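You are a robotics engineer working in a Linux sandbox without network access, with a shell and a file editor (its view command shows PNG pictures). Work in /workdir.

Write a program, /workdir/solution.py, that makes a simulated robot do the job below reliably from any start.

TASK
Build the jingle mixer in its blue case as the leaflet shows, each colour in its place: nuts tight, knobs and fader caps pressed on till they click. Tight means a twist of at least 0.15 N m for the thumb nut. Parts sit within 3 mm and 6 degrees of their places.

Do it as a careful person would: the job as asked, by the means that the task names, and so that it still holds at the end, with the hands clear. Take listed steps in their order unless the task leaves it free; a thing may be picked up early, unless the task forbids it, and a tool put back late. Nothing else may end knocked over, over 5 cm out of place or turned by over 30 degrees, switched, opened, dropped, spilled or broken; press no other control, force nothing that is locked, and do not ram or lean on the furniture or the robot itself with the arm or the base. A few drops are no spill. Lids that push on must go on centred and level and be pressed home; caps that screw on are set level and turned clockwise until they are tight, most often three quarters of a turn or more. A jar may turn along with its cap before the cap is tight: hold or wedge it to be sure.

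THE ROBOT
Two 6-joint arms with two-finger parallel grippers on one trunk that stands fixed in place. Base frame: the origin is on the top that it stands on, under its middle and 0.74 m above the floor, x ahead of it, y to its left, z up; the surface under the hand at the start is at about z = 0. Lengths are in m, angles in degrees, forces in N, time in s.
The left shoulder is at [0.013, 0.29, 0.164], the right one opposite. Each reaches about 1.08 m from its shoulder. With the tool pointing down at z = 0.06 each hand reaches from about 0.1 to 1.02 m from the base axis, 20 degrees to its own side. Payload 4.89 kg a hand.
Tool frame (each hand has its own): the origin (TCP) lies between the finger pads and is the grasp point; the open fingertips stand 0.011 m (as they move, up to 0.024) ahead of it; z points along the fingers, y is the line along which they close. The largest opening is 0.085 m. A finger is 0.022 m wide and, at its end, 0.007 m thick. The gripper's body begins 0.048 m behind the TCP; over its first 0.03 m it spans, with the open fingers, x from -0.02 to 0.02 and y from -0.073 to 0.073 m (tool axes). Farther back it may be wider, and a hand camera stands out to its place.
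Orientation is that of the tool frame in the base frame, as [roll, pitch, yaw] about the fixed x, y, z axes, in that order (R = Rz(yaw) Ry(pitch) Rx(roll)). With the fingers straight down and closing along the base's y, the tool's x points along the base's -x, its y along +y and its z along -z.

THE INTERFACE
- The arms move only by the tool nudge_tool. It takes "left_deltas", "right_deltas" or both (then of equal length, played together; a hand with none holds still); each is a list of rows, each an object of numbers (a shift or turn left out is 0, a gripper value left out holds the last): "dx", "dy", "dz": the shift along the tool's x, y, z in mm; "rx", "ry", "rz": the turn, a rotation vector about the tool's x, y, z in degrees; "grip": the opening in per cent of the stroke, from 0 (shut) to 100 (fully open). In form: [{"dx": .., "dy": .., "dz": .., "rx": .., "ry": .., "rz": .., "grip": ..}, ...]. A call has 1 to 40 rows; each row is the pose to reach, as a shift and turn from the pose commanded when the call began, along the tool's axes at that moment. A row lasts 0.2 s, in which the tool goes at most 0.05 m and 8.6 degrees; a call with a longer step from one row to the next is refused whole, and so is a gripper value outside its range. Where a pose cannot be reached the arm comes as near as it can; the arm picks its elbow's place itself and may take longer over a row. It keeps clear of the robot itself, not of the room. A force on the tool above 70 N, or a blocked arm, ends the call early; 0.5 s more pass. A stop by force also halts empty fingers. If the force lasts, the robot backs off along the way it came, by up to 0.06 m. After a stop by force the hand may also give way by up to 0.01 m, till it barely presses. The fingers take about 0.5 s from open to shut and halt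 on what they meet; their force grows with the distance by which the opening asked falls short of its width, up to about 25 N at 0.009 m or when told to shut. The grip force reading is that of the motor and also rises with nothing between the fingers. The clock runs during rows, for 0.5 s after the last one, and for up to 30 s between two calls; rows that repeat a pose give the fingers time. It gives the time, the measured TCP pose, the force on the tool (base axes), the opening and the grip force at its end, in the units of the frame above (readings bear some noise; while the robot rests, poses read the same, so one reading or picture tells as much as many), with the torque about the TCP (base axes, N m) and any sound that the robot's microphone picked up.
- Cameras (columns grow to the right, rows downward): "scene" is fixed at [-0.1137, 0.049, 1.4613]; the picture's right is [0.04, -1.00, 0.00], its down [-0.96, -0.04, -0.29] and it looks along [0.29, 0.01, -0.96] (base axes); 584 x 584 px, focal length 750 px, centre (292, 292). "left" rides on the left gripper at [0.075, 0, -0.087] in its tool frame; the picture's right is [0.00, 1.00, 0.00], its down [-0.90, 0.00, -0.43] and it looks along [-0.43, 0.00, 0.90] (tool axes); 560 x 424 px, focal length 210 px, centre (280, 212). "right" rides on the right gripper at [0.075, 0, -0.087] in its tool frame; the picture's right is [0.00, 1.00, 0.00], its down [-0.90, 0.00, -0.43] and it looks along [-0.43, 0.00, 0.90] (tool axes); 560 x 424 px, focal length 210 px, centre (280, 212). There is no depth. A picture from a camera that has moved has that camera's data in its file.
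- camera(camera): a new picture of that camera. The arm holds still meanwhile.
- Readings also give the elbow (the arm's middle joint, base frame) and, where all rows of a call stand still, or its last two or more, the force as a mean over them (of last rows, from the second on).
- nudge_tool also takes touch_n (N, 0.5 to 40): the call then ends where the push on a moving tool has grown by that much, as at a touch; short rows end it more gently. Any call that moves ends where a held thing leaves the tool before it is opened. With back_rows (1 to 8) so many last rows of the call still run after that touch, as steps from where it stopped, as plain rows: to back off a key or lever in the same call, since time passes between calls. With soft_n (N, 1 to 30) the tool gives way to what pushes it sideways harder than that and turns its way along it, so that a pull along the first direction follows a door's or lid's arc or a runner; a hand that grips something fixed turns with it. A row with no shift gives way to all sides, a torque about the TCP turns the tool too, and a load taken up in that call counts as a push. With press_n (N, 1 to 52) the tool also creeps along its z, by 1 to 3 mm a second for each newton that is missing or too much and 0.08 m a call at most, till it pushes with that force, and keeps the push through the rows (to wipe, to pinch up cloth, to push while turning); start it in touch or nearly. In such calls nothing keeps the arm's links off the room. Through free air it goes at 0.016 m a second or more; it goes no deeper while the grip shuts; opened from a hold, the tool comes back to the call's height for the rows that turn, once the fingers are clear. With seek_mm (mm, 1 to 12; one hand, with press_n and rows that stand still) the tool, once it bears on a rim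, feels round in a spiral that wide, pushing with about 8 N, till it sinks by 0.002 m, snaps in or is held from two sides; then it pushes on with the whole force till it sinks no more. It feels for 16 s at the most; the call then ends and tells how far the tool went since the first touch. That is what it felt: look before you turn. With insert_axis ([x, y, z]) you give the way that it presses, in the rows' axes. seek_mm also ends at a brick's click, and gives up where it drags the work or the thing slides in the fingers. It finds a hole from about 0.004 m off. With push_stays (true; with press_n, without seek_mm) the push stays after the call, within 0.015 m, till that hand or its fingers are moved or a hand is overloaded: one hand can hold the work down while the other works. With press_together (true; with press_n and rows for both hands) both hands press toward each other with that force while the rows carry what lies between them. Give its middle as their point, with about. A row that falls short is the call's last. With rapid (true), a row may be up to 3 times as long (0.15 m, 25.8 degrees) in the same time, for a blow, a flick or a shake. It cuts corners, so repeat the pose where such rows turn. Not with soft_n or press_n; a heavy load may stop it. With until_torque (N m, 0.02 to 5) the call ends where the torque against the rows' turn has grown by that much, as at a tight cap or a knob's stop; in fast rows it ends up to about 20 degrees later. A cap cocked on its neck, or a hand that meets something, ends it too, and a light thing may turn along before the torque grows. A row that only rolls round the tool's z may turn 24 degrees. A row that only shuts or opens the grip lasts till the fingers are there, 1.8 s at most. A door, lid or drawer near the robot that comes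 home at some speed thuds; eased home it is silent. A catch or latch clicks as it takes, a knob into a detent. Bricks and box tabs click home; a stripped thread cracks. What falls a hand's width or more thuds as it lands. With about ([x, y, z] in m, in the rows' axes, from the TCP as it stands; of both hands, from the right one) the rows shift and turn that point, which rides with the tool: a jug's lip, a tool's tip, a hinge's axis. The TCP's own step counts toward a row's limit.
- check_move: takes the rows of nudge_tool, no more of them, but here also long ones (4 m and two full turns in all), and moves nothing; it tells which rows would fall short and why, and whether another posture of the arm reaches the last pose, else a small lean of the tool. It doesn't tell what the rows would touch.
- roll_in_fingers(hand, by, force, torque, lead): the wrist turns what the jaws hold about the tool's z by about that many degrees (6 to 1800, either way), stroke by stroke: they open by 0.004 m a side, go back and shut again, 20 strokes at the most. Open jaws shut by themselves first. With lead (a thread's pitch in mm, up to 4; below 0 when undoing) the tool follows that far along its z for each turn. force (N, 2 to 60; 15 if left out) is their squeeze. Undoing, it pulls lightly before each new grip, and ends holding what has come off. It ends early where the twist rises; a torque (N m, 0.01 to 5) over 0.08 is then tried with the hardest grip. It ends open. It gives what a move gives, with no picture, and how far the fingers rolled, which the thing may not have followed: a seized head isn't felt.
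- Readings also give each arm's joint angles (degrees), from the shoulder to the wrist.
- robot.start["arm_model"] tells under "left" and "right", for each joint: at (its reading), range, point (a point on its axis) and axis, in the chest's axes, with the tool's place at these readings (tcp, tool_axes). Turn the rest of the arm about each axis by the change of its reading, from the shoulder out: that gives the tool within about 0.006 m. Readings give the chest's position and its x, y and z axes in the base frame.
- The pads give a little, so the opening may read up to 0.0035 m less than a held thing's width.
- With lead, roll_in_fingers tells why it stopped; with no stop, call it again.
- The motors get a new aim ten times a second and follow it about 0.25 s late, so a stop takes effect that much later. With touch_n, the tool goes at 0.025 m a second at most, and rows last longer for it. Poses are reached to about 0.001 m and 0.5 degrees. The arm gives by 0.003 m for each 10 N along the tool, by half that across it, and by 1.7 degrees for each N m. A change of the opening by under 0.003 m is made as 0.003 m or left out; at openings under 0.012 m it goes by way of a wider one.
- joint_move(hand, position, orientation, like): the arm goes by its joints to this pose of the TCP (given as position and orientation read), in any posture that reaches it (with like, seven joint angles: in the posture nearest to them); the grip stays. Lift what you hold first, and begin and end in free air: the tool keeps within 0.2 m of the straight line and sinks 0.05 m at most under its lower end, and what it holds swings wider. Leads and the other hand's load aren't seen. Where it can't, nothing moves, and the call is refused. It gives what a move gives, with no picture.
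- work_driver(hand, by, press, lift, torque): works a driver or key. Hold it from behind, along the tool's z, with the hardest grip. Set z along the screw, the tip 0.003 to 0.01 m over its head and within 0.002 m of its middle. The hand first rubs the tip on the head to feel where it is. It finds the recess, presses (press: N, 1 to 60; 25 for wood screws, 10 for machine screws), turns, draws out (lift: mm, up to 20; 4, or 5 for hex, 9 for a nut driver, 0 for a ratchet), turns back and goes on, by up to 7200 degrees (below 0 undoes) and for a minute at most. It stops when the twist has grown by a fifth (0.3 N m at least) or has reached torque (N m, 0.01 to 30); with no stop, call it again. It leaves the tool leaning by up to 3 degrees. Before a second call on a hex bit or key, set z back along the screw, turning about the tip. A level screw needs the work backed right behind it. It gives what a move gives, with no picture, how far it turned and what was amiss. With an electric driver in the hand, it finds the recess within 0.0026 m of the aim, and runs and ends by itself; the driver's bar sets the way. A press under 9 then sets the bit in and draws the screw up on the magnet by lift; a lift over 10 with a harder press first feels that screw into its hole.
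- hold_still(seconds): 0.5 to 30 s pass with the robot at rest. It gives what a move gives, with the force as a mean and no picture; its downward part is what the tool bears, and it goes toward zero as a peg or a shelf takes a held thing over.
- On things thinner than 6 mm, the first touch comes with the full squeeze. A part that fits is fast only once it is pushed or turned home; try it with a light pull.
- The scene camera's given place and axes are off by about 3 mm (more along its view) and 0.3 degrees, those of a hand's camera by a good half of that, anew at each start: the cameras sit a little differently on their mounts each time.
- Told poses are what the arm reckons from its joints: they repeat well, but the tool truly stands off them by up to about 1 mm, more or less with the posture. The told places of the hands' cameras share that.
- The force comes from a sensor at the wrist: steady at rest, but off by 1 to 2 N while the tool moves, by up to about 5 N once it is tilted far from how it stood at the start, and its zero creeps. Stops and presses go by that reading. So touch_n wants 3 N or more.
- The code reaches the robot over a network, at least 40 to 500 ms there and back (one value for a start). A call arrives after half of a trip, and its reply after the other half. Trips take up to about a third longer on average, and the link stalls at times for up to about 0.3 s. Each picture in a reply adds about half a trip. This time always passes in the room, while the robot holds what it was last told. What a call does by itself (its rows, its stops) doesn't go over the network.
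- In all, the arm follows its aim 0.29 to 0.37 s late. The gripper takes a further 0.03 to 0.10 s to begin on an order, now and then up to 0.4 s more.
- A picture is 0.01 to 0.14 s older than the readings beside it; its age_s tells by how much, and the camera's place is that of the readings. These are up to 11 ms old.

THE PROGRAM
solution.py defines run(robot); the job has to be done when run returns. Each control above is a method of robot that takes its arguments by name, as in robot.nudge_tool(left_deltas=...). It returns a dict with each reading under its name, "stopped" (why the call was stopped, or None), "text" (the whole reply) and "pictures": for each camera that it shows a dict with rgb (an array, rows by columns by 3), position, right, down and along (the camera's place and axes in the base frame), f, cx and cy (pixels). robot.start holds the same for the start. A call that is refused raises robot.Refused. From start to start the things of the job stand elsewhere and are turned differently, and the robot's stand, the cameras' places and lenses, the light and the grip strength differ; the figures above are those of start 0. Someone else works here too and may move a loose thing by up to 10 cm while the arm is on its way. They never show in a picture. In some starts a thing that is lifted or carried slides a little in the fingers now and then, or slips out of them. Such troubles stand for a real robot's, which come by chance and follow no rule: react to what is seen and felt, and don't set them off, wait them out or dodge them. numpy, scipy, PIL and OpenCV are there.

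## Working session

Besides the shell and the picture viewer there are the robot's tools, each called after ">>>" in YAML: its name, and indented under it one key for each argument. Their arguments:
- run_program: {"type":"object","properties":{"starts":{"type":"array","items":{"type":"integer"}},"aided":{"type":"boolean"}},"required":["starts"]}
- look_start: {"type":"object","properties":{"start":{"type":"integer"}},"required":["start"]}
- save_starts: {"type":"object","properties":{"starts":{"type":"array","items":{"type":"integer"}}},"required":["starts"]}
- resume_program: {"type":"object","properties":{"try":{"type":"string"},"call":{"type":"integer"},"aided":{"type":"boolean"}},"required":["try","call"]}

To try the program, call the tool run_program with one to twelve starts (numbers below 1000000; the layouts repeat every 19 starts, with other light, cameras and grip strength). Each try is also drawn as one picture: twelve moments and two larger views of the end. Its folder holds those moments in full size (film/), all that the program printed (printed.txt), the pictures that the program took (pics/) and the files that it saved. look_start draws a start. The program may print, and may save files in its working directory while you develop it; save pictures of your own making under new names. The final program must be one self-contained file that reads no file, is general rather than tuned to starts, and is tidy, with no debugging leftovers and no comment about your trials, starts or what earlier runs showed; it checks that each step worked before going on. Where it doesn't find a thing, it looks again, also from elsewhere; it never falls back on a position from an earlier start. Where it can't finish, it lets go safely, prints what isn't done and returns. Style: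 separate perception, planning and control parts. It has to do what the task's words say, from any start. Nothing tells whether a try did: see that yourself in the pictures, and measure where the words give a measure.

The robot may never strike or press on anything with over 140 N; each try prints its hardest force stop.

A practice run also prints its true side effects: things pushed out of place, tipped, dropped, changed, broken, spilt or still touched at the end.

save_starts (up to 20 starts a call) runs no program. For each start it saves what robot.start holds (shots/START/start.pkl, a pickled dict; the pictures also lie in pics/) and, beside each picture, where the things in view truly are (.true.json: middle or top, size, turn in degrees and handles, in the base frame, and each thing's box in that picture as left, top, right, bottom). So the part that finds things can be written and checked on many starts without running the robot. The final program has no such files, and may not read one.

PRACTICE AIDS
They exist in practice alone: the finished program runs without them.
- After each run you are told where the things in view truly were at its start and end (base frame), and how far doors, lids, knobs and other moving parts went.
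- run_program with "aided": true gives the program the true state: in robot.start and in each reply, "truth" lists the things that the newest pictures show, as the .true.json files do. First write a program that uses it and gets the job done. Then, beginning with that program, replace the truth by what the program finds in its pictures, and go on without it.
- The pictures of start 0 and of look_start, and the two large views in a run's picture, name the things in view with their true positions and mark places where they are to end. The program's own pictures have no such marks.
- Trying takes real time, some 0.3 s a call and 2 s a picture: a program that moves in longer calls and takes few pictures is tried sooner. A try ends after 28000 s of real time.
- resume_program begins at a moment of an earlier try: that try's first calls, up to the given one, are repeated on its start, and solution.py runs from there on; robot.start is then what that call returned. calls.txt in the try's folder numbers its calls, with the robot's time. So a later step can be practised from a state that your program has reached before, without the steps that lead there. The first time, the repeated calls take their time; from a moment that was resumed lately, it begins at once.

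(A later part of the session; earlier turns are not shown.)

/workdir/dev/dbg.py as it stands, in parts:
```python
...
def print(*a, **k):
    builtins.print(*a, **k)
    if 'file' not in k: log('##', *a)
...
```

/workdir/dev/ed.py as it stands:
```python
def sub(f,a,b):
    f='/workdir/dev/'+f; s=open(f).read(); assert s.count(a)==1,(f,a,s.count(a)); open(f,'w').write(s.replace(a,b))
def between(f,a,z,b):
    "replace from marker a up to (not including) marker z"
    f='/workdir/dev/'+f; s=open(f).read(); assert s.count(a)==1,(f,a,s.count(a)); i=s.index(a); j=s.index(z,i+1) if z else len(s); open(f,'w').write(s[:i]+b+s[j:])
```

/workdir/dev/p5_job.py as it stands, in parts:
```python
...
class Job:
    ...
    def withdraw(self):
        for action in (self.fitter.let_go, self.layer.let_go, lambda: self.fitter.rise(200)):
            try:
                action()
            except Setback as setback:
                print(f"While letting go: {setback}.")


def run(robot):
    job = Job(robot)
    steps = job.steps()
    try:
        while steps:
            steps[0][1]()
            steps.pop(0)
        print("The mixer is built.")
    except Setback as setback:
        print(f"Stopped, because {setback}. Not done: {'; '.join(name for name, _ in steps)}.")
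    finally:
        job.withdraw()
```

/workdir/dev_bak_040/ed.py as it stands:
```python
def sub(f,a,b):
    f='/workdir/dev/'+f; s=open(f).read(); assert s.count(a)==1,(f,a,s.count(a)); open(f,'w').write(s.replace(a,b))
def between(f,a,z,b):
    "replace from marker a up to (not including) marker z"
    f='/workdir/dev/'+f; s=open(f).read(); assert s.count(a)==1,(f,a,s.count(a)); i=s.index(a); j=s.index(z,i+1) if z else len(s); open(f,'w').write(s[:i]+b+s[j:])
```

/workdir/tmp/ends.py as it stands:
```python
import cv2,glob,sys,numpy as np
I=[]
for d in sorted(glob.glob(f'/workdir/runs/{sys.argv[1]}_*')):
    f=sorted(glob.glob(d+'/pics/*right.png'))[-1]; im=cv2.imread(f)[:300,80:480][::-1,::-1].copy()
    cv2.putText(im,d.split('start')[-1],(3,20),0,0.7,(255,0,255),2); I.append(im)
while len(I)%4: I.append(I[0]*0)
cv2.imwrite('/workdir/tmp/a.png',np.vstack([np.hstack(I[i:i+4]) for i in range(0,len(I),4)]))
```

View /workdir/tmp/a.png

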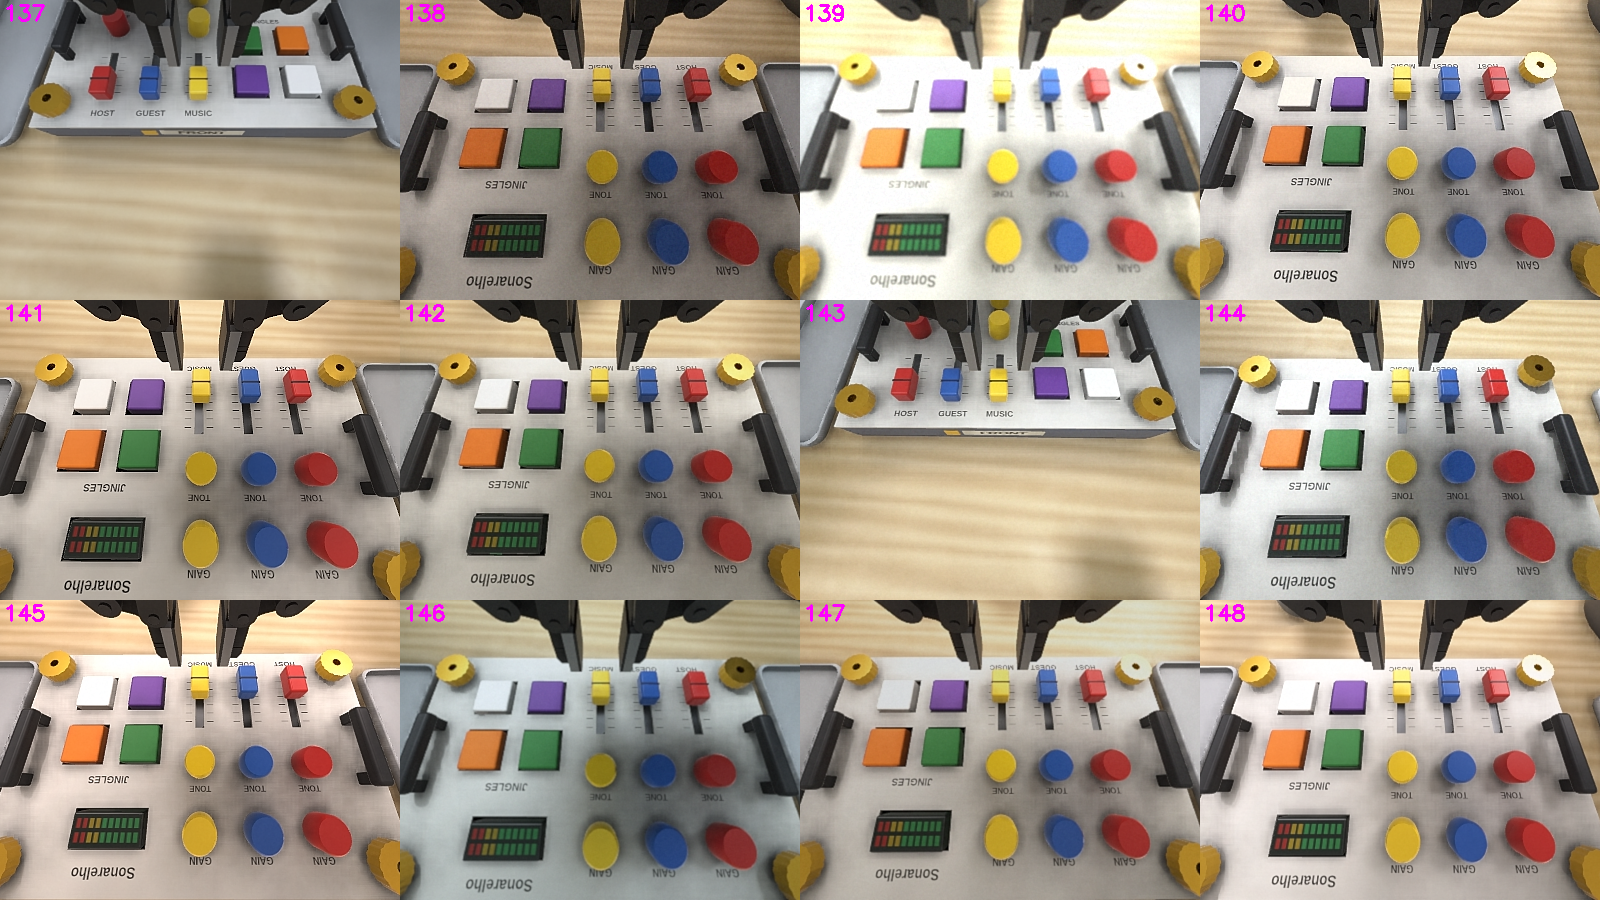

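```bash
cd /workdir; cat > dev/e_.py <<'EOF'
from ed import *
sub('p5_job.py','''for name, _ in steps)}.")
    job.withdraw()
''','''for name, _ in steps)}.")
    finally:
        job.withdraw()
''')
EOF
cd dev; python e_.py; cd ..; cat dev/p[0-9]*.py > solution.py
python - <<'EOF'
import ast,re,collections
s=open('/workdir/solution.py').read(); t=ast.parse(s)
W=collections.Counter(n.id if isinstance(n,ast.Name) else n.attr for n in ast.walk(t) if isinstance(n,(ast.Name,ast.Attribute)) and isinstance(n.ctx,ast.Load))
names=set()
for n in ast.walk(t):
    if isinstance(n,(ast.FunctionDef,ast.ClassDef)): names.add(n.name)
    if isinstance(n,ast.Name) and isinstance(n.ctx,ast.Store): names.add(n.id)
    if isinstance(n,ast.Attribute) and isinstance(n.ctx,ast.Store): names.add(n.attr)
    if isinstance(n,ast.alias): names.add(n.asname or n.name)
print('unused',[n for n in names if not W[n] and not n.startswith('_')])
for f in ast.walk(t):
    if isinstance(f,ast.FunctionDef):
        used={n.id for n in ast.walk(f) if isinstance(n,ast.Name) and isinstance(n.ctx,ast.Load)}
        u=[a.arg for a in f.args.args if a.arg not in used and a.arg!='self']+[n.id for n in ast.walk(f) if isinstance(n,ast.Name) and isinstance(n.ctx,ast.Store) and n.id not in used and n.id!='_']
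        if u: print(f.name,u)
L=s.split('\n'); print(len(L),[i for i,l in enumerate(L) if len(l)>120 or l!=l.rstrip()], re.findall(r'truth|open\(|pickle|debug|TODO|trial\w*|earlier',s), '\n\n\n\n' in s)
EOF
sed -n '/^def shades/,/^def held_shift/p' solution.py | head -120
```

```text
unused ['run']
looks_right ['view', 'pose']
profiles ['samples']
1974 [] ['trial', 'trial', 'trial', 'trial'] False
def shades(view, points):
    return view.colours(view.project(points)).max(-1)


def has_hole(view, face):
    """Whether the middle of a face is darker than all that lies round it."""
    inner, outer = (shades(view, face(ring(radius, 0, 24))) for radius in (1.2, 5.3))
    return np.median(inner) < 0.85 * outer.min()


def has_line(view, face):
    """Whether a dark line crosses the middle of a face, as on top of a fader cap."""
    patch = shades(view, plane_grid(face, 5, 5, 0.5))
    return any(profile[6:15].min() < 0.93 * min(profile[:4].mean(), profile[-4:].mean())
               for profile in (patch[2:-2].mean(0), patch[:, 2:-2].mean(1)))


def has_collar(view, face):
    """Whether a step runs round the middle of a face, as under a thumb nut."""
    rings = shades(view, face([ring(radius, 0, 24) for radius in range(5, 11)]))
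    return np.median(rings.min(0) / (rings.max(0) + 1e-3)) < 0.91


def looks_down_on(view, point):
    return unit(view.pose.p - point)[2] > 0.65


def has_marks(view, part):
    """Whether the part's upper face looks as it should, for the way up that it lies."""
    kind, block = part.kind, part.block
    top = block.pose.raised(block.size[2])
    if has_hole(view, top) != ((kind.height, None, 0)[part.toppled] in kind.holes):
        return False
    if kind is CAP and looks_down_on(view, top.p):
        return has_line(view, top) != (part.toppled == 1)
    if kind is NUT and looks_down_on(view, top.p):
        return has_collar(view, top) == (part.toppled > 0)
    return True


def has_colour(view, part):
    top = part.middle + ring(5, abs(part.pose.R[2, 2]) * part.kind.height / 2)
    hue, saturation, value = hue_saturation_value(np.median(view.colours(view.project(top)), 0))
    if part.colour == "white":
        return saturation < 0.22 and value > 0.45
    low, high = next(span for colours, span in HUES.items() if part.colour in colours)
    return low <= hue < high and saturation > 0.3


def fit_part(view, kind, colour, pose):
    freedom = FLAT[:2] if Part(kind, colour, pose).block.is_round else FLAT
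    models = [OUTLINES[kind]] + [WHITE_TOP] * (colour == "white")
    fit = max((fit_edges([view], edges, pose, freedom, (3, 2, 1.5)) for edges in models), key=lambda fit: fit.share)
    part = Part(kind, colour, fit.pose, fit.share * min(fit.count / 14, 1))
    if not (has_colour(view, part) and has_marks(view, part)):
        part.quality *= 0.6
    return part


def explain_blob(view, colours, hull, foot, toppled):
    """The parts, either upright or toppled, that a patch of colour could be."""
    for kind in KINDS:
        x, y, _ = view.at_height(centroid(hull), foot + kind.height / 2)
        for colour, lie in itertools.product(set(colours) & set(kind.colours),
                                             kind.toppled_poses() if toppled else [Pose((0, 0, 0))]):
            yaws = range(0, 180 if abs(lie.R[2, 2]) < 0.5 else kind.symmetry or 1, 10)
            overlap, pose = max((overlay(view, kind, Pose.flat(x, y, foot, yaw) @ lie, hull) for yaw in yaws),
                                key=lambda pair: pair[0])
            if overlap > (0.7 if toppled else 0.55):
                part = fit_part(view, kind, colour, pose)
                part.quality *= overlap if part.toppled == 1 else min(overlap + 0.15, 1)
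                yield part


def coloured_parts(view, support):
    """The parts that are not white. support(point) is the height on which a part stands there, or None."""
    for colours, contour in colour_blobs(view):
        hull = cv2.convexHull((contour[:, None] + oblong(0.8, 0.8)).reshape(-1, 2).astype(np.float32))
        spot = view.at_height(centroid(hull), 12)
        if support(spot) is None:
            continue
        guesses = list(explain_blob(view, colours, hull, support(spot), toppled=False))
        if looks_down_on(view, spot) and all(part.quality < 0.8 for part in guesses):
            guesses += explain_blob(view, colours, hull, support(spot), toppled=True)
        if guesses:
            yield max(guesses, key=lambda part: (part.quality > LEAST_QUALITY, part.credit))


def white_pads(view, support, pitch=1.6):
    """Colourless squares of a pad's size that are brighter than what lies on each of their sides."""
    guesses = []
    half = round(PAD.size[0] / 2 / pitch)
    for yaw in range(0, 90, 15):
        grid = plane_grid(Pose.flat(*view.at_height(view.middle - (0, 70), PAD.height + 2), yaw), 256, 256, pitch)
        image, shown = view.resample(grid)
        pale = cv2.GaussianBlur(image[..., 2], (0, 0), 1.0)
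        sides = []
        for axis, window in enumerate(((13, 3), (3, 13))):
            slope = np.gradient(pale, axis=axis)
            slope = cv2.blur(shown * slope / (abs(slope) + 2), window)
            sides += [np.roll(sign * slope, sign * half, axis) for sign in (-1, 1)]
        score = (np.min(sides, 0) + np.mean(sides, 0)) * (hue_saturation_value(image)[1] < 0.22)
        peaks = (score == cv2.dilate(score, np.ones((15, 15)))) & (score > 0.5)
        guesses += [(value, Pose.flat(*spot, yaw)) for value, spot in zip(score[peaks], grid[peaks])
                    if support(spot) is not None]
    for guess in distinct_best(guesses, 3):
        foot = support(guess.p)
        x, y, _ = view.at_height(view.project(guess.p), foot + PAD.height)
        yield fit_part(view, PAD, "white", Pose.flat(x, y, foot, guess.yaw))


def spot_parts(view, support, known=()):
    """The parts in a view. Those known from before are also looked for right where they were."""
    found = [*coloured_parts(view, support), *sorted(white_pads(view, support), key=lambda part: part.quality)[-1:]]
    found += [fit_part(view, part.kind, part.colour, part.pose) for part in known]
    parts = []
    for part in sorted(found, key=lambda part: -part.credit):
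        if part.quality > LEAST_QUALITY and all(norm(part.middle - other.middle) > 12 for other in parts):
            parts.append(part)
    return parts
```

```bash
cd /workdir && wc -l solution.py && cat dev/p[0-9]*.py | diff - solution.py && python -c "import ast;ast.parse(open('solution.py').read())" && ls
```

```text
1973 solution.py
dev
dev_bak_027
dev_bak_032
dev_bak_038
dev_bak_040
log.txt
pics
runs
shots
solution.py
start0
survey
tmp
```

>>> run_program:
  starts: [149,150,151,152,153,154,155,156,157,158,159,160]

```text
start 149: the program ran to its end; ended at 969 s after 531 calls; force stops 0; side effects: none; picture: runs/042_start149/film.png
truly, at the start (base frame, m): circuit board middle [0.265, 0.375, 0.032], turned -90.0 degrees; front panel middle [0.519, 0.364, 0.029], turned 128.0 degrees; green jingle pad middle [0.4, -0.258, 0.015], turned -151.0 degrees; orange jingle pad middle [0.38, -0.129, 0.015], turned -99.0 degrees; purple jingle pad middle [0.385, -0.336, 0.015], turned -90.0 degrees; white jingle pad middle [0.386, -0.19, 0.015], turned 82.0 degrees; thumb nut middle [0.323, -0.186, 0.011], turned 147.0 degrees; thumb nut middle [0.283, -0.137, 0.011], turned 11.0 degrees; thumb nut middle [0.338, -0.244, 0.011], turned 67.0 degrees; thumb nut middle [0.325, -0.336, 0.011], turned -90.0 degrees; red knob middle [0.458, -0.279, 0.01], turned 164.0 degrees; red knob middle [0.268, -0.29, 0.014], turned -90.0 degrees; blue knob middle [0.268, -0.24, 0.014], turned -90.0 degrees; blue knob middle [0.082, -0.166, 0.01], turned -72.0 degrees; yellow knob middle [0.274, -0.181, 0.014], turned -143.0 degrees; yellow knob middle [0.268, -0.34, 0.014], turned -90.0 degrees
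truly, at the end (base frame, m): circuit board middle [0.269, 0.06, 0.036], turned -90.0 degrees; front panel middle [0.27, 0.058, 0.047], turned -90.0 degrees; green jingle pad middle [0.265, 0.02, 0.034], turned 90.0 degrees; orange jingle pad middle [0.266, -0.022, 0.034], turned 90.0 degrees; purple jingle pad middle [0.223, 0.02, 0.034], turned -90.0 degrees; white jingle pad middle [0.224, -0.022, 0.034], turned 0.0 degrees; thumb nut middle [0.202, 0.176, 0.044], turned -145.0 degrees; thumb nut middle [0.337, -0.058, 0.044], turned -52.0 degrees; thumb nut middle [0.336, 0.176, 0.044], turned 67.0 degrees; thumb nut middle [0.203, -0.058, 0.044], turned 25.0 degrees; red knob middle [0.279, 0.14, 0.048], turned -113.0 degrees; red knob middle [0.319, 0.14, 0.048], turned -51.0 degrees; blue knob middle [0.319, 0.102, 0.048], turned -64.0 degrees; blue knob middle [0.279, 0.102, 0.048], turned -37.0 degrees; yellow knob middle [0.279, 0.064, 0.048], turned -113.0 degrees; yellow knob middle [0.319, 0.064, 0.048], turned -65.0 degrees
The mixer is built.

start 150: the program ran to its end; ended at 1125 s after 516 calls; force stops 0; side effects: none; picture: runs/042_start150/film.png
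truly, at the start (base frame, m): circuit board middle [0.321, 0.399, 0.032], turned -92.0 degrees; front panel middle [0.589, 0.382, 0.029], turned -113.0 degrees; green jingle pad middle [0.428, -0.288, 0.015], turned 174.0 degrees; orange jingle pad middle [0.435, -0.144, 0.015], turned -90.0 degrees; purple jingle pad middle [0.435, -0.336, 0.015], turned -90.0 degrees; white jingle pad middle [0.435, -0.208, 0.015], turned -90.0 degrees; thumb nut middle [0.379, -0.183, 0.011], turned 140.0 degrees; thumb nut middle [0.515, -0.315, 0.007], turned -116.0 degrees; thumb nut middle [0.366, -0.256, 0.011], turned -64.0 degrees; thumb nut middle [0.375, -0.336, 0.011], turned -90.0 degrees; red knob middle [0.318, -0.14, 0.014], turned -90.0 degrees; red knob middle [0.318, -0.29, 0.014], turned -90.0 degrees; blue knob middle [0.318, -0.24, 0.014], turned -90.0 degrees; blue knob middle [0.266, -0.188, 0.014], turned 119.0 degrees; yellow knob middle [0.318, -0.19, 0.014], turned -90.0 degrees; yellow knob middle [0.318, -0.34, 0.014], turned -90.0 degrees
truly, at the end (base frame, m): circuit board middle [0.321, 0.058, 0.036], turned -90.0 degrees; front panel middle [0.32, 0.058, 0.047], turned -90.0 degrees; green jingle pad middle [0.317, 0.018, 0.034], turned 0.0 degrees; orange jingle pad middle [0.317, -0.023, 0.034], turned -180.0 degrees; purple jingle pad middle [0.275, 0.018, 0.034], turned -90.0 degrees; white jingle pad middle [0.275, -0.024, 0.034], turned -180.0 degrees; thumb nut middle [0.252, 0.176, 0.044], turned -161.0 degrees; thumb nut middle [0.253, -0.058, 0.044], turned -134.0 degrees; thumb nut middle [0.387, -0.058, 0.044], turned -92.0 degrees; thumb nut middle [0.386, 0.176, 0.044], turned -93.0 degrees; red knob middle [0.37, 0.138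, 0.048], turned -30.0 degrees; red knob middle [0.33, 0.138, 0.048], turned -17.0 degrees; blue knob middle [0.331, 0.1, 0.048], turned -63.0 degrees; blue knob middle [0.371, 0.1, 0.048], turned 153.0 degrees; yellow knob middle [0.371, 0.062, 0.048], turned -62.0 degrees; yellow knob middle [0.331, 0.062, 0.048], turned -44.0 degrees
The mixer is built.

start 151: the program ran to its end; ended at 1125 s after 561 calls; force stops 0; side effects: none; picture: runs/042_start151/film.png
truly, at the start (base frame, m): circuit board middle [0.271, 0.382, 0.032], turned -91.0 degrees; front panel middle [0.553, 0.383, 0.027], turned -106.0 degrees; green jingle pad middle [0.373, -0.26, 0.015], turned -167.0 degrees; orange jingle pad middle [0.385, -0.144, 0.015], turned -90.0 degrees; purple jingle pad middle [0.385, -0.336, 0.015], turned -90.0 degrees; white jingle pad middle [0.403, -0.082, 0.011], turned -9.0 degrees; thumb nut middle [0.303, -0.121, 0.011], turned 14.0 degrees; thumb nut middle [0.387, -0.189, 0.011], turned 163.0 degrees; thumb nut middle [0.325, -0.272, 0.011], turned -90.0 degrees; thumb nut middle [0.325, -0.336, 0.011], turned -90.0 degrees; red knob middle [0.458, -0.273, 0.01], turned 137.0 degrees; red knob middle [0.274, -0.304, 0.014], turned 157.0 degrees; blue knob middle [0.268, -0.24, 0.014], turned -90.0 degrees; blue knob middle [0.124, -0.096, 0.01], turned -83.0 degrees; yellow knob middle [0.316, -0.221, 0.014], turned 105.0 degrees; yellow knob middle [0.268, -0.34, 0.014], turned -90.0 degrees
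truly, at the end (base frame, m): circuit board middle [0.269, 0.06, 0.036], turned -90.0 degrees; front panel middle [0.269, 0.058, 0.047], turned -90.0 degrees; green jingle pad middle [0.265, 0.019, 0.034], turned 90.0 degrees; orange jingle pad middle [0.266, -0.023, 0.034], turned -180.0 degrees; purple jingle pad middle [0.224, 0.019, 0.034], turned -90.0 degrees; white jingle pad middle [0.223, -0.023, 0.034], turned -180.0 degrees; thumb nut middle [0.336, -0.058, 0.044], turned -21.0 degrees; thumb nut middle [0.336, 0.176, 0.044], turned 156.0 degrees; thumb nut middle [0.202, 0.176, 0.044], turned -37.0 degrees; thumb nut middle [0.202, -0.058, 0.044], turned -92.0 degrees; red knob middle [0.319, 0.14, 0.048], turned -178.0 degrees; red knob middle [0.279, 0.14, 0.048], turned -128.0 degrees; blue knob middle [0.279, 0.102, 0.048], turned -60.0 degrees; blue knob middle [0.319, 0.102, 0.048], turned -53.0 degrees; yellow knob middle [0.279, 0.064, 0.048], turned 135.0 degrees; yellow knob middle [0.319, 0.064, 0.048], turned -62.0 degrees
Setback: the fingers met something over the front panel.
The mixer is built.

start 152: the program ran to its end; ended at 999 s after 576 calls; force stops 0; side effects: none; picture: runs/042_start152/film.png
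truly, at the start (base frame, m): circuit board middle [0.265, 0.425, 0.032], turned -90.0 degrees; front panel middle [0.522, 0.444, 0.029], turned 133.0 degrees; green jingle pad middle [0.371, -0.208, 0.015], turned -90.0 degrees; orange jingle pad middle [0.371, -0.08, 0.015], turned -90.0 degrees; purple jingle pad middle [0.371, -0.272, 0.015], turned -90.0 degrees; white jingle pad middle [0.371, -0.144, 0.015], turned -90.0 degrees; thumb nut middle [0.311, -0.08, 0.011], turned -90.0 degrees; thumb nut middle [0.311, -0.144, 0.011], turned -90.0 degrees; thumb nut middle [0.434, -0.179, 0.007], turned -92.0 degrees; thumb nut middle [0.311, -0.272, 0.011], turned -90.0 degrees; red knob middle [0.265, -0.101, 0.014], turned -126.0 degrees; red knob middle [0.454, -0.237, 0.01], turned -6.0 degrees; blue knob middle [0.275, -0.192, 0.014], turned 16.0 degrees; blue knob middle [0.111, -0.119, 0.01], turned 52.0 degrees; yellow knob middle [0.268, -0.235, 0.014], turned -116.0 degrees; yellow knob middle [0.254, -0.276, 0.014], turned -90.0 degrees
truly, at the end (base frame, m): circuit board middle [0.254, -0.01, 0.05], turned -77.0 degrees; front panel middle [0.254, -0.009, 0.061], turned -76.0 degrees; green jingle pad middle [0.259, -0.05, 0.052], turned -167.0 degrees; orange jingle pad middle [0.269, -0.09, 0.056], turned -166.0 degrees; purple jingle pad middle [0.218, -0.059, 0.052], turned 104.0 degrees; white jingle pad middle [0.228, -0.1, 0.056], turned -168.0 degrees; thumb nut middle [0.162, 0.088, 0.046], turned -55.0 degrees; thumb nut middle [0.216, -0.138, 0.071], turned -130.0 degrees; thumb nut middle [0.292, 0.12, 0.046], turned -57.0 degrees; thumb nut middle [0.346, -0.107, 0.07], turned -65.0 degrees; red knob middle [0.265, -0.101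, 0.014], turned -126.0 degrees; red knob middle [0.454, -0.237, 0.01], turned -6.0 degrees; blue knob middle [0.275, -0.192, 0.014], turned 16.0 degrees; blue knob middle [0.111, -0.119, 0.01], turned 52.0 degrees; yellow knob middle [0.268, -0.235, 0.014], turned -116.0 degrees; yellow knob middle [0.254, -0.276, 0.014], turned -90.0 degrees
Setback: the right arm was stopped: stopped in row 14 (right hand): the held thing left the tool; the commanded pose is now the measured one.
Setback: the fingers missed the thumb nut.
Setback: the fingers met something beside the thumb nut.
Setback: the fingers met something beside the thumb nut.
Setback: the nut is not on its stud.
Setback: the mixer is no longer where it was.
Setback: the right arm was stopped: stopped in row 10 (right hand): the held thing left the tool; the commanded pose is now the measured one.
Stopped, because the right arm was stopped: stopped in row 10 (right hand): the held thing left the tool; the commanded pose is now the measured one. Not done: the thumb nuts; the knobs; the fader caps.

start 153: the program ran to its end; ended at 1051 s after 554 calls; force stops 0; side effects: none; picture: runs/042_start153/film.png
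truly, at the start (base frame, m): circuit board middle [0.334, 0.431, 0.032], turned -86.0 degrees; front panel middle [0.593, 0.41, 0.027], turned -4.0 degrees; green jingle pad middle [0.435, -0.222, 0.015], turned -90.0 degrees; orange jingle pad middle [0.439, -0.033, 0.011], turned 0.0 degrees; purple jingle pad middle [0.435, -0.286, 0.015], turned -90.0 degrees; white jingle pad middle [0.435, -0.158, 0.015], turned -90.0 degrees; thumb nut middle [0.375, -0.094, 0.011], turned -90.0 degrees; thumb nut middle [0.335, -0.071, 0.011], turned -16.0 degrees; thumb nut middle [0.373, -0.203, 0.011], turned 170.0 degrees; thumb nut middle [0.375, -0.286, 0.011], turned -90.0 degrees; red knob middle [0.486, -0.106, 0.01], turned 69.0 degrees; red knob middle [0.336, -0.218, 0.014], turned 89.0 degrees; blue knob middle [0.508, -0.258, 0.01], turned -171.0 degrees; blue knob middle [0.248, -0.127, 0.014], turned 29.0 degrees; yellow knob middle [0.318, -0.14, 0.014], turned -90.0 degrees; yellow knob middle [0.318, -0.29, 0.014], turned -90.0 degrees
truly, at the end (base frame, m): circuit board middle [0.319, 0.109, 0.036], turned -90.0 degrees; front panel middle [0.32, 0.11, 0.047], turned -90.0 degrees; green jingle pad middle [0.316, 0.07, 0.034], turned 180.0 degrees; orange jingle pad middle [0.316, 0.028, 0.034], turned -180.0 degrees; purple jingle pad middle [0.274, 0.069, 0.034], turned -90.0 degrees; white jingle pad middle [0.274, 0.027, 0.034], turned -180.0 degrees; thumb nut middle [0.252, 0.226, 0.044], turned -13.0 degrees; thumb nut middle [0.386, 0.227, 0.044], turned -23.0 degrees; thumb nut middle [0.387, -0.007, 0.044], turned 161.0 degrees; thumb nut middle [0.253, -0.008, 0.044], turned -88.0 degrees; red knob middle [0.329, 0.189, 0.048],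 turned 145.0 degrees; red knob middle [0.369, 0.189, 0.048], turned 134.0 degrees; blue knob middle [0.329, 0.151, 0.048], turned -141.0 degrees; blue knob middle [0.369, 0.151, 0.048], turned 74.0 degrees; yellow knob middle [0.369, 0.113, 0.048], turned -64.0 degrees; yellow knob middle [0.329, 0.113, 0.048], turned -44.0 degrees
Setback: the left arm was stopped: stopped in row 9 (left hand): the held thing left the tool; the commanded pose is now the measured one.
The mixer is built.

start 154: the program ran to its end; ended at 935 s after 547 calls; force stops 0; side effects: none; picture: runs/042_start154/film.png
truly, at the start (base frame, m): circuit board middle [0.315, 0.425, 0.032], turned -90.0 degrees; front panel middle [0.562, 0.428, 0.029], turned -7.0 degrees; green jingle pad middle [0.376, -0.229, 0.015], turned 50.0 degrees; orange jingle pad middle [0.45, -0.108, 0.015], turned -20.0 degrees; purple jingle pad middle [0.435, -0.286, 0.015], turned -90.0 degrees; white jingle pad middle [0.32, -0.24, 0.015], turned -93.0 degrees; thumb nut middle [0.375, -0.094, 0.011], turned -90.0 degrees; thumb nut middle [0.36, -0.162, 0.011], turned -94.0 degrees; thumb nut middle [0.463, -0.041, 0.007], turned 134.0 degrees; thumb nut middle [0.375, -0.286, 0.011], turned -90.0 degrees; red knob middle [0.318, -0.09, 0.014], turned -90.0 degrees; red knob middle [0.429, -0.223, 0.014], turned -73.0 degrees; blue knob middle [0.318, -0.19, 0.014], turned -90.0 degrees; yellow knob middle [0.492, -0.265, 0.01], turned -71.0 degrees; yellow knob middle [0.318, -0.29, 0.014], turned -90.0 degrees; blue fader cap middle [0.269, -0.074, 0.012], turned 174.0 degrees
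truly, at the end (base frame, m): circuit board middle [0.32, 0.109, 0.036], turned -90.0 degrees; front panel middle [0.32, 0.108, 0.047], turned -90.0 degrees; green jingle pad middle [0.316, 0.069, 0.034], turned -90.0 degrees; orange jingle pad middle [0.316, 0.027, 0.034], turned -90.0 degrees; purple jingle pad middle [0.274, 0.069, 0.034], turned 90.0 degrees; white jingle pad middle [0.274, 0.027, 0.034], turned 91.0 degrees; thumb nut middle [0.252, -0.008, 0.044], turned -83.0 degrees; thumb nut middle [0.386, -0.009, 0.044], turned -99.0 degrees; thumb nut middle [0.253, 0.226, 0.044], turned 124.0 degrees; thumb nut middle [0.387, 0.225, 0.044], turned -69.0 degrees; red knob middle [0.37, 0.189, 0.048], turned -30.0 degrees; red knob middle [0.33, 0.189, 0.048], turned 2.0 degrees; blue knob middle [0.37, 0.151, 0.048], turned -61.0 degrees; blue knob middle [0.33, 0.151, 0.048], turned 10.0 degrees; yellow knob middle [0.33, 0.113, 0.048], turned -22.0 degrees; yellow knob middle [0.37, 0.113, 0.048], turned -45.0 degrees
The mixer is built.

start 155: the program ran to its end; ended at 970 s after 522 calls; force stops 0; side effects: none; picture: runs/042_start155/film.png
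truly, at the start (base frame, m): circuit board middle [0.326, 0.386, 0.032], turned -91.0 degrees; front panel middle [0.521, 0.383, 0.029], turned -91.0 degrees; green jingle pad middle [0.435, -0.272, 0.015], turned -90.0 degrees; orange jingle pad middle [0.435, -0.144, 0.015], turned -90.0 degrees; purple jingle pad middle [0.435, -0.336, 0.015], turned -90.0 degrees; white jingle pad middle [0.506, -0.27, 0.011], turned -141.0 degrees; thumb nut middle [0.375, -0.144, 0.011], turned -90.0 degrees; thumb nut middle [0.428, -0.197, 0.011], turned -124.0 degrees; thumb nut middle [0.375, -0.272, 0.011], turned -90.0 degrees; thumb nut middle [0.375, -0.336, 0.011], turned -90.0 degrees; red knob middle [0.318, -0.14, 0.014], turned -90.0 degrees; red knob middle [0.32, -0.226, 0.014], turned -26.0 degrees; blue knob middle [0.373, -0.206, 0.014], turned -24.0 degrees; blue knob middle [0.2, -0.068, 0.01], turned -62.0 degrees; yellow knob middle [0.318, -0.19, 0.014], turned -90.0 degrees; yellow knob middle [0.318, -0.34, 0.014], turned -90.0 degrees
truly, at the end (base frame, m): circuit board middle [0.32, 0.059, 0.036], turned -90.0 degrees; front panel middle [0.32, 0.06, 0.047], turned -90.0 degrees; green jingle pad middle [0.316, 0.02, 0.034], turned -180.0 degrees; orange jingle pad middle [0.317, -0.022, 0.034], turned -180.0 degrees; purple jingle pad middle [0.274, 0.02, 0.034], turned -90.0 degrees; white jingle pad middle [0.275, -0.023, 0.034], turned 90.0 degrees; thumb nut middle [0.386, -0.057, 0.044], turned -95.0 degrees; thumb nut middle [0.252, 0.177, 0.044], turned -58.0 degrees; thumb nut middle [0.386, 0.177, 0.044], turned -84.0 degrees; thumb nut middle [0.252, -0.057, 0.044], turned 137.0 degrees; red knob middle [0.369, 0.14, 0.048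], turned -12.0 degrees; red knob middle [0.329, 0.14, 0.048], turned 9.0 degrees; blue knob middle [0.33, 0.102, 0.048], turned 8.0 degrees; blue knob middle [0.37, 0.102, 0.048], turned -28.0 degrees; yellow knob middle [0.33, 0.064, 0.048], turned -64.0 degrees; yellow knob middle [0.37, 0.064, 0.048], turned -45.0 degrees
Setback: the right arm was stopped: stopped in row 8 (right hand): the held thing left the tool; the commanded pose is now the measured one.
The mixer is built.

start 156: the program ran to its end; ended at 1077 s after 543 calls; force stops 0; side effects: none; picture: runs/042_start156/film.png
truly, at the start (base frame, m): circuit board middle [0.265, 0.375, 0.032], turned -90.0 degrees; front panel middle [0.497, 0.391, 0.029], turned 62.0 degrees; green jingle pad middle [0.385, -0.272, 0.015], turned -90.0 degrees; orange jingle pad middle [0.378, -0.13, 0.015], turned 76.0 degrees; purple jingle pad middle [0.385, -0.336, 0.015], turned -90.0 degrees; white jingle pad middle [0.385, -0.208, 0.015], turned -90.0 degrees; thumb nut middle [0.312, -0.132, 0.011], turned -95.0 degrees; thumb nut middle [0.325, -0.208, 0.011], turned -90.0 degrees; thumb nut middle [0.465, -0.259, 0.007], turned -137.0 degrees; thumb nut middle [0.325, -0.336, 0.011], turned -90.0 degrees; red knob middle [0.268, -0.14, 0.014], turned -90.0 degrees; red knob middle [0.335, -0.283, 0.014], turned -62.0 degrees; blue knob middle [0.28, -0.273, 0.014], turned -144.0 degrees; yellow knob middle [0.268, -0.19, 0.014], turned -90.0 degrees; yellow knob middle [0.268, -0.34, 0.014], turned -90.0 degrees; red fader cap middle [0.211, -0.261, 0.012], turned -15.0 degrees
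truly, at the end (base frame, m): circuit board middle [0.268, 0.061, 0.036], turned -90.0 degrees; front panel middle [0.268, 0.06, 0.047], turned -90.0 degrees; green jingle pad middle [0.264, 0.021, 0.034], turned 90.0 degrees; orange jingle pad middle [0.263, -0.021, 0.034], turned -90.0 degrees; purple jingle pad middle [0.221, 0.021, 0.034], turned 180.0 degrees; white jingle pad middle [0.221, -0.021, 0.034], turned 180.0 degrees; thumb nut middle [0.202, 0.178, 0.044], turned -119.0 degrees; thumb nut middle [0.335, -0.056, 0.044], turned -95.0 degrees; thumb nut middle [0.336, 0.178, 0.044], turned -177.0 degrees; thumb nut middle [0.201, -0.056, 0.044], turned 38.0 degrees; red knob middle [0.318, 0.14, 0.048], turned -31.0 degrees; red knob middle [0.278, 0.141, 0.048], turned 15.0 degrees; blue knob middle [0.278, 0.103, 0.048], turned -113.0 degrees; blue knob middle [0.318, 0.102, 0.048], turned 21.0 degrees; yellow knob middle [0.318, 0.064, 0.048], turned -62.0 degrees; yellow knob middle [0.278, 0.065, 0.048], turned -62.0 degrees
Setback: the pad has slid in the fingers.
The mixer is built.

start 157: the program ran to its end; ended at 1075 s after 522 calls; force stops 0; side effects: none; picture: runs/042_start157/film.png
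truly, at the start (base frame, m): circuit board middle [0.265, 0.425, 0.032], turned -90.0 degrees; front panel middle [0.46, 0.425, 0.029], turned -90.0 degrees; green jingle pad middle [0.385, -0.222, 0.015], turned -90.0 degrees; orange jingle pad middle [0.394, -0.099, 0.015], turned 14.0 degrees; purple jingle pad middle [0.385, -0.286, 0.015], turned -90.0 degrees; white jingle pad middle [0.385, -0.158, 0.015], turned -90.0 degrees; thumb nut middle [0.325, -0.094, 0.011], turned -90.0 degrees; thumb nut middle [0.459, -0.233, 0.007], turned -114.0 degrees; thumb nut middle [0.342, -0.205, 0.011], turned 92.0 degrees; thumb nut middle [0.325, -0.286, 0.011], turned -90.0 degrees; red knob middle [0.268, -0.09, 0.014], turned -90.0 degrees; red knob middle [0.286, -0.214, 0.014], turned -17.0 degrees; blue knob middle [0.331, -0.142, 0.014], turned 90.0 degrees; blue knob middle [0.125, -0.127, 0.01], turned -78.0 degrees; yellow knob middle [0.268, -0.14, 0.014], turned -90.0 degrees; yellow knob middle [0.268, -0.29, 0.014], turned -90.0 degrees
truly, at the end (base frame, m): circuit board middle [0.271, 0.11, 0.036], turned -90.0 degrees; front panel middle [0.271, 0.109, 0.047], turned -90.0 degrees; green jingle pad middle [0.267, 0.07, 0.034], turned -180.0 degrees; orange jingle pad middle [0.267, 0.028, 0.034], turned -90.0 degrees; purple jingle pad middle [0.225, 0.071, 0.034], turned -90.0 degrees; white jingle pad middle [0.225, 0.029, 0.034], turned 180.0 degrees; thumb nut middle [0.204, 0.227, 0.044], turned -75.0 degrees; thumb nut middle [0.203, -0.007, 0.044], turned 17.0 degrees; thumb nut middle [0.337, -0.008, 0.044], turned 80.0 degrees; thumb nut middle [0.338, 0.226, 0.044], turned -76.0 degrees; red knob middle [0.322, 0.19, 0.048],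 turned -30.0 degrees; red knob middle [0.282, 0.19, 0.048], turned 60.0 degrees; blue knob middle [0.321, 0.152, 0.048], turned 117.0 degrees; blue knob middle [0.281, 0.152, 0.048], turned -50.0 degrees; yellow knob middle [0.321, 0.114, 0.048], turned -63.0 degrees; yellow knob middle [0.281, 0.114, 0.048], turned -46.0 degrees
The mixer is built.

start 158: the program ran to its end; ended at 1247 s after 621 calls; force stops 0; side effects: none; picture: runs/042_start158/film.png
truly, at the start (base frame, m): circuit board middle [0.219, 0.383, 0.032], turned -90.0 degrees; front panel middle [0.414, 0.385, 0.029], turned -90.0 degrees; green jingle pad middle [0.35, -0.26, 0.015], turned 148.0 degrees; orange jingle pad middle [0.335, -0.144, 0.015], turned -90.0 degrees; purple jingle pad middle [0.335, -0.336, 0.015], turned -90.0 degrees; white jingle pad middle [0.335, -0.208, 0.015], turned -90.0 degrees; thumb nut middle [0.285, -0.166, 0.011], turned -91.0 degrees; thumb nut middle [0.275, -0.208, 0.011], turned -90.0 degrees; thumb nut middle [0.275, -0.272, 0.011], turned -90.0 degrees; thumb nut middle [0.275, -0.336, 0.011], turned -90.0 degrees; red knob middle [0.218, -0.14, 0.014], turned -90.0 degrees; red knob middle [0.218, -0.29, 0.014], turned -90.0 degrees; blue knob middle [0.387, -0.154, 0.01], turned -137.0 degrees; blue knob middle [-0.025, -0.167, 0.01], turned 130.0 degrees; yellow knob middle [0.411, -0.307, 0.01], turned 100.0 degrees; yellow knob middle [0.218, -0.34, 0.014], turned -90.0 degrees
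truly, at the end (base frame, m): circuit board middle [0.221, 0.057, 0.036], turned -90.0 degrees; front panel middle [0.221, 0.057, 0.047], turned -90.0 degrees; green jingle pad middle [0.217, 0.017, 0.034], turned 0.0 degrees; orange jingle pad middle [0.216, -0.025, 0.034], turned 180.0 degrees; purple jingle pad middle [0.175, 0.017, 0.034], turned 90.0 degrees; white jingle pad middle [0.175, -0.025, 0.034], turned 180.0 degrees; thumb nut middle [0.154, 0.175, 0.044], turned -41.0 degrees; thumb nut middle [0.287, -0.06, 0.044], turned -94.0 degrees; thumb nut middle [0.288, 0.174, 0.044], turned -83.0 degrees; thumb nut middle [0.153, -0.059, 0.044], turned -98.0 degrees; red knob middle [0.271, 0.137, 0.048], turned -30.0 degrees; red knob middle [0.231, 0.137, 0.048], turned -17.0 degrees; blue knob middle [0.231, 0.099, 0.048], turned -111.0 degrees; blue knob middle [0.271, 0.099, 0.048], turned 159.0 degrees; yellow knob middle [0.271, 0.061, 0.048], turned 129.0 degrees; yellow knob middle [0.231, 0.061, 0.048], turned -64.0 degrees
Setback: the circuit board is not in the fingers.
Setback: the circuit board is not in the fingers.
Setback: the left arm was stopped: stopped in row 8 (left hand): the held thing left the tool; the commanded pose is now the measured one.
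Setback: the fingers met something beside the knob.
Setback: the fingers met something beside the knob.
The mixer is built.

start 159: the program ran to its end; ended at 1047 s after 518 calls; force stops 0; side effects: none; picture: runs/042_start159/film.png
truly, at the start (base frame, m): circuit board middle [0.227, 0.473, 0.032], turned -94.0 degrees; front panel middle [0.473, 0.428, 0.028], turned -8.0 degrees; green jingle pad middle [0.411, -0.204, 0.011], turned 97.0 degrees; orange jingle pad middle [0.335, -0.094, 0.015], turned -90.0 degrees; purple jingle pad middle [0.335, -0.286, 0.015], turned -90.0 degrees; white jingle pad middle [0.335, -0.158, 0.015], turned -90.0 degrees; thumb nut middle [0.354, -0.232, 0.011], turned 162.0 degrees; thumb nut middle [0.35, -0.039, 0.007], turned 40.0 degrees; thumb nut middle [0.275, -0.222, 0.011], turned -90.0 degrees; thumb nut middle [0.275, -0.286, 0.011], turned -90.0 degrees; red knob middle [0.268, -0.096, 0.014], turned -67.0 degrees; red knob middle [0.278, -0.159, 0.014], turned 75.0 degrees; blue knob middle [0.217, -0.228, 0.014], turned -179.0 degrees; blue knob middle [0.138, -0.105, 0.014], turned -161.0 degrees; yellow knob middle [0.312, -0.216, 0.014], turned 168.0 degrees; yellow knob middle [0.218, -0.29, 0.014], turned -90.0 degrees
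truly, at the end (base frame, m): circuit board middle [0.219, 0.109, 0.036], turned -90.0 degrees; front panel middle [0.219, 0.109, 0.047], turned -90.0 degrees; green jingle pad middle [0.215, 0.069, 0.034], turned 1.0 degrees; orange jingle pad middle [0.216, 0.027, 0.034], turned -180.0 degrees; purple jingle pad middle [0.173, 0.068, 0.034], turned 90.0 degrees; white jingle pad middle [0.174, 0.026, 0.034], turned -180.0 degrees; thumb nut middle [0.152, -0.008, 0.044], turned -174.0 degrees; thumb nut middle [0.152, 0.226, 0.044], turned 31.0 degrees; thumb nut middle [0.286, 0.226, 0.044], turned -84.0 degrees; thumb nut middle [0.286, -0.008, 0.044], turned -80.0 degrees; red knob middle [0.268, 0.189, 0.048], turned -11.0 degrees; red knob middle [0.228, 0.189, 0.048], turned 158.0 degrees; blue knob middle [0.269, 0.151, 0.048], turned -140.0 degrees; blue knob middle [0.229, 0.151, 0.048], turned -68.0 degrees; yellow knob middle [0.269, 0.113, 0.048], turned -156.0 degrees; yellow knob middle [0.229, 0.113, 0.048], turned -64.0 degrees
The mixer is built.

start 160: the program ran to its end; ended at 1094 s after 556 calls; force stops 0; side effects: none; picture: runs/042_start160/film.png
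truly, at the start (base frame, m): circuit board middle [0.315, 0.425, 0.032], turned -90.0 degrees; front panel middle [0.531, 0.419, 0.029], turned 86.0 degrees; green jingle pad middle [0.515, -0.236, 0.011], turned -70.0 degrees; orange jingle pad middle [0.349, -0.257, 0.015], turned -105.0 degrees; purple jingle pad middle [0.456, -0.296, 0.015], turned -89.0 degrees; white jingle pad middle [0.468, -0.185, 0.015], turned 3.0 degrees; thumb nut middle [0.386, -0.091, 0.011], turned -34.0 degrees; thumb nut middle [0.476, -0.126, 0.011], turned 109.0 degrees; thumb nut middle [0.394, -0.233, 0.011], turned -89.0 degrees; thumb nut middle [0.396, -0.297, 0.011], turned -89.0 degrees; red knob middle [0.334, -0.103, 0.014], turned -89.0 degrees; red knob middle [0.443, -0.25, 0.014], turned -4.0 degrees; blue knob middle [0.336, -0.203, 0.014], turned -89.0 degrees; blue knob middle [0.258, -0.162, 0.014], turned -84.0 degrees; yellow knob middle [0.335, -0.153, 0.014], turned -89.0 degrees; yellow knob middle [0.339, -0.302, 0.014], turned -89.0 degrees
truly, at the end (base frame, m): circuit board middle [0.322, 0.11, 0.036], turned -90.0 degrees; front panel middle [0.322, 0.11, 0.047], turned -90.0 degrees; green jingle pad middle [0.318, 0.07, 0.034], turned 180.0 degrees; orange jingle pad middle [0.319, 0.029, 0.034], turned 90.0 degrees; purple jingle pad middle [0.276, 0.07, 0.034], turned 90.0 degrees; white jingle pad middle [0.277, 0.028, 0.034], turned -90.0 degrees; thumb nut middle [0.254, 0.227, 0.044], turned -44.0 degrees; thumb nut middle [0.388, 0.227, 0.044], turned 115.0 degrees; thumb nut middle [0.388, -0.007, 0.044], turned -108.0 degrees; thumb nut middle [0.254, -0.007, 0.044], turned -81.0 degrees; red knob middle [0.372, 0.19, 0.048],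 turned -96.0 degrees; red knob middle [0.332, 0.19, 0.048], turned 71.0 degrees; blue knob middle [0.372, 0.152, 0.048], turned -62.0 degrees; blue knob middle [0.332, 0.152, 0.048], turned -27.0 degrees; yellow knob middle [0.372, 0.114, 0.048], turned -62.0 degrees; yellow knob middle [0.332, 0.114, 0.048], turned -44.0 degrees
Setback: the circuit board does not lie flat in its place.
The mixer is built.
```

```bash
cd /workdir && ls runs/042_start152 && cat runs/042_start152/printed.txt && wc -l runs/042_start152/calls.txt && ls runs/042_start152/pics | wc -l && python tmp/ends.py 042; wc -l dev/p*.py
```

```text
calls.txt
film
film.png
pics
printed.txt
solution.py
Setback: the right arm was stopped: stopped in row 14 (right hand): the held thing left the tool; the commanded pose is now the measured one.
Setback: the fingers missed the thumb nut.
Setback: the fingers met something beside the thumb nut.
Setback: the fingers met something beside the thumb nut.
Setback: the nut is not on its stud.
Setback: the mixer is no longer where it was.
Setback: the right arm was stopped: stopped in row 10 (right hand): the held thing left the tool; the commanded pose is now the measured one.
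Stopped, because the right arm was stopped: stopped in row 10 (right hand): the held thing left the tool; the commanded pose is now the measured one. Not done: the thumb nuts; the knobs; the fader caps.
576 runs/042_start152/calls.txt
240
  131 dev/p1_common.py
  386 dev/p2a_views.py
  350 dev/p2b_parts.py
   84 dev/p2c_bench.py
   72 dev/p3a_reach.py
  298 dev/p3b_plans.py
  119 dev/p4a_control.py
  433 dev/p4b_skills.py
  100 dev/p5_job.py
 1973 total
```

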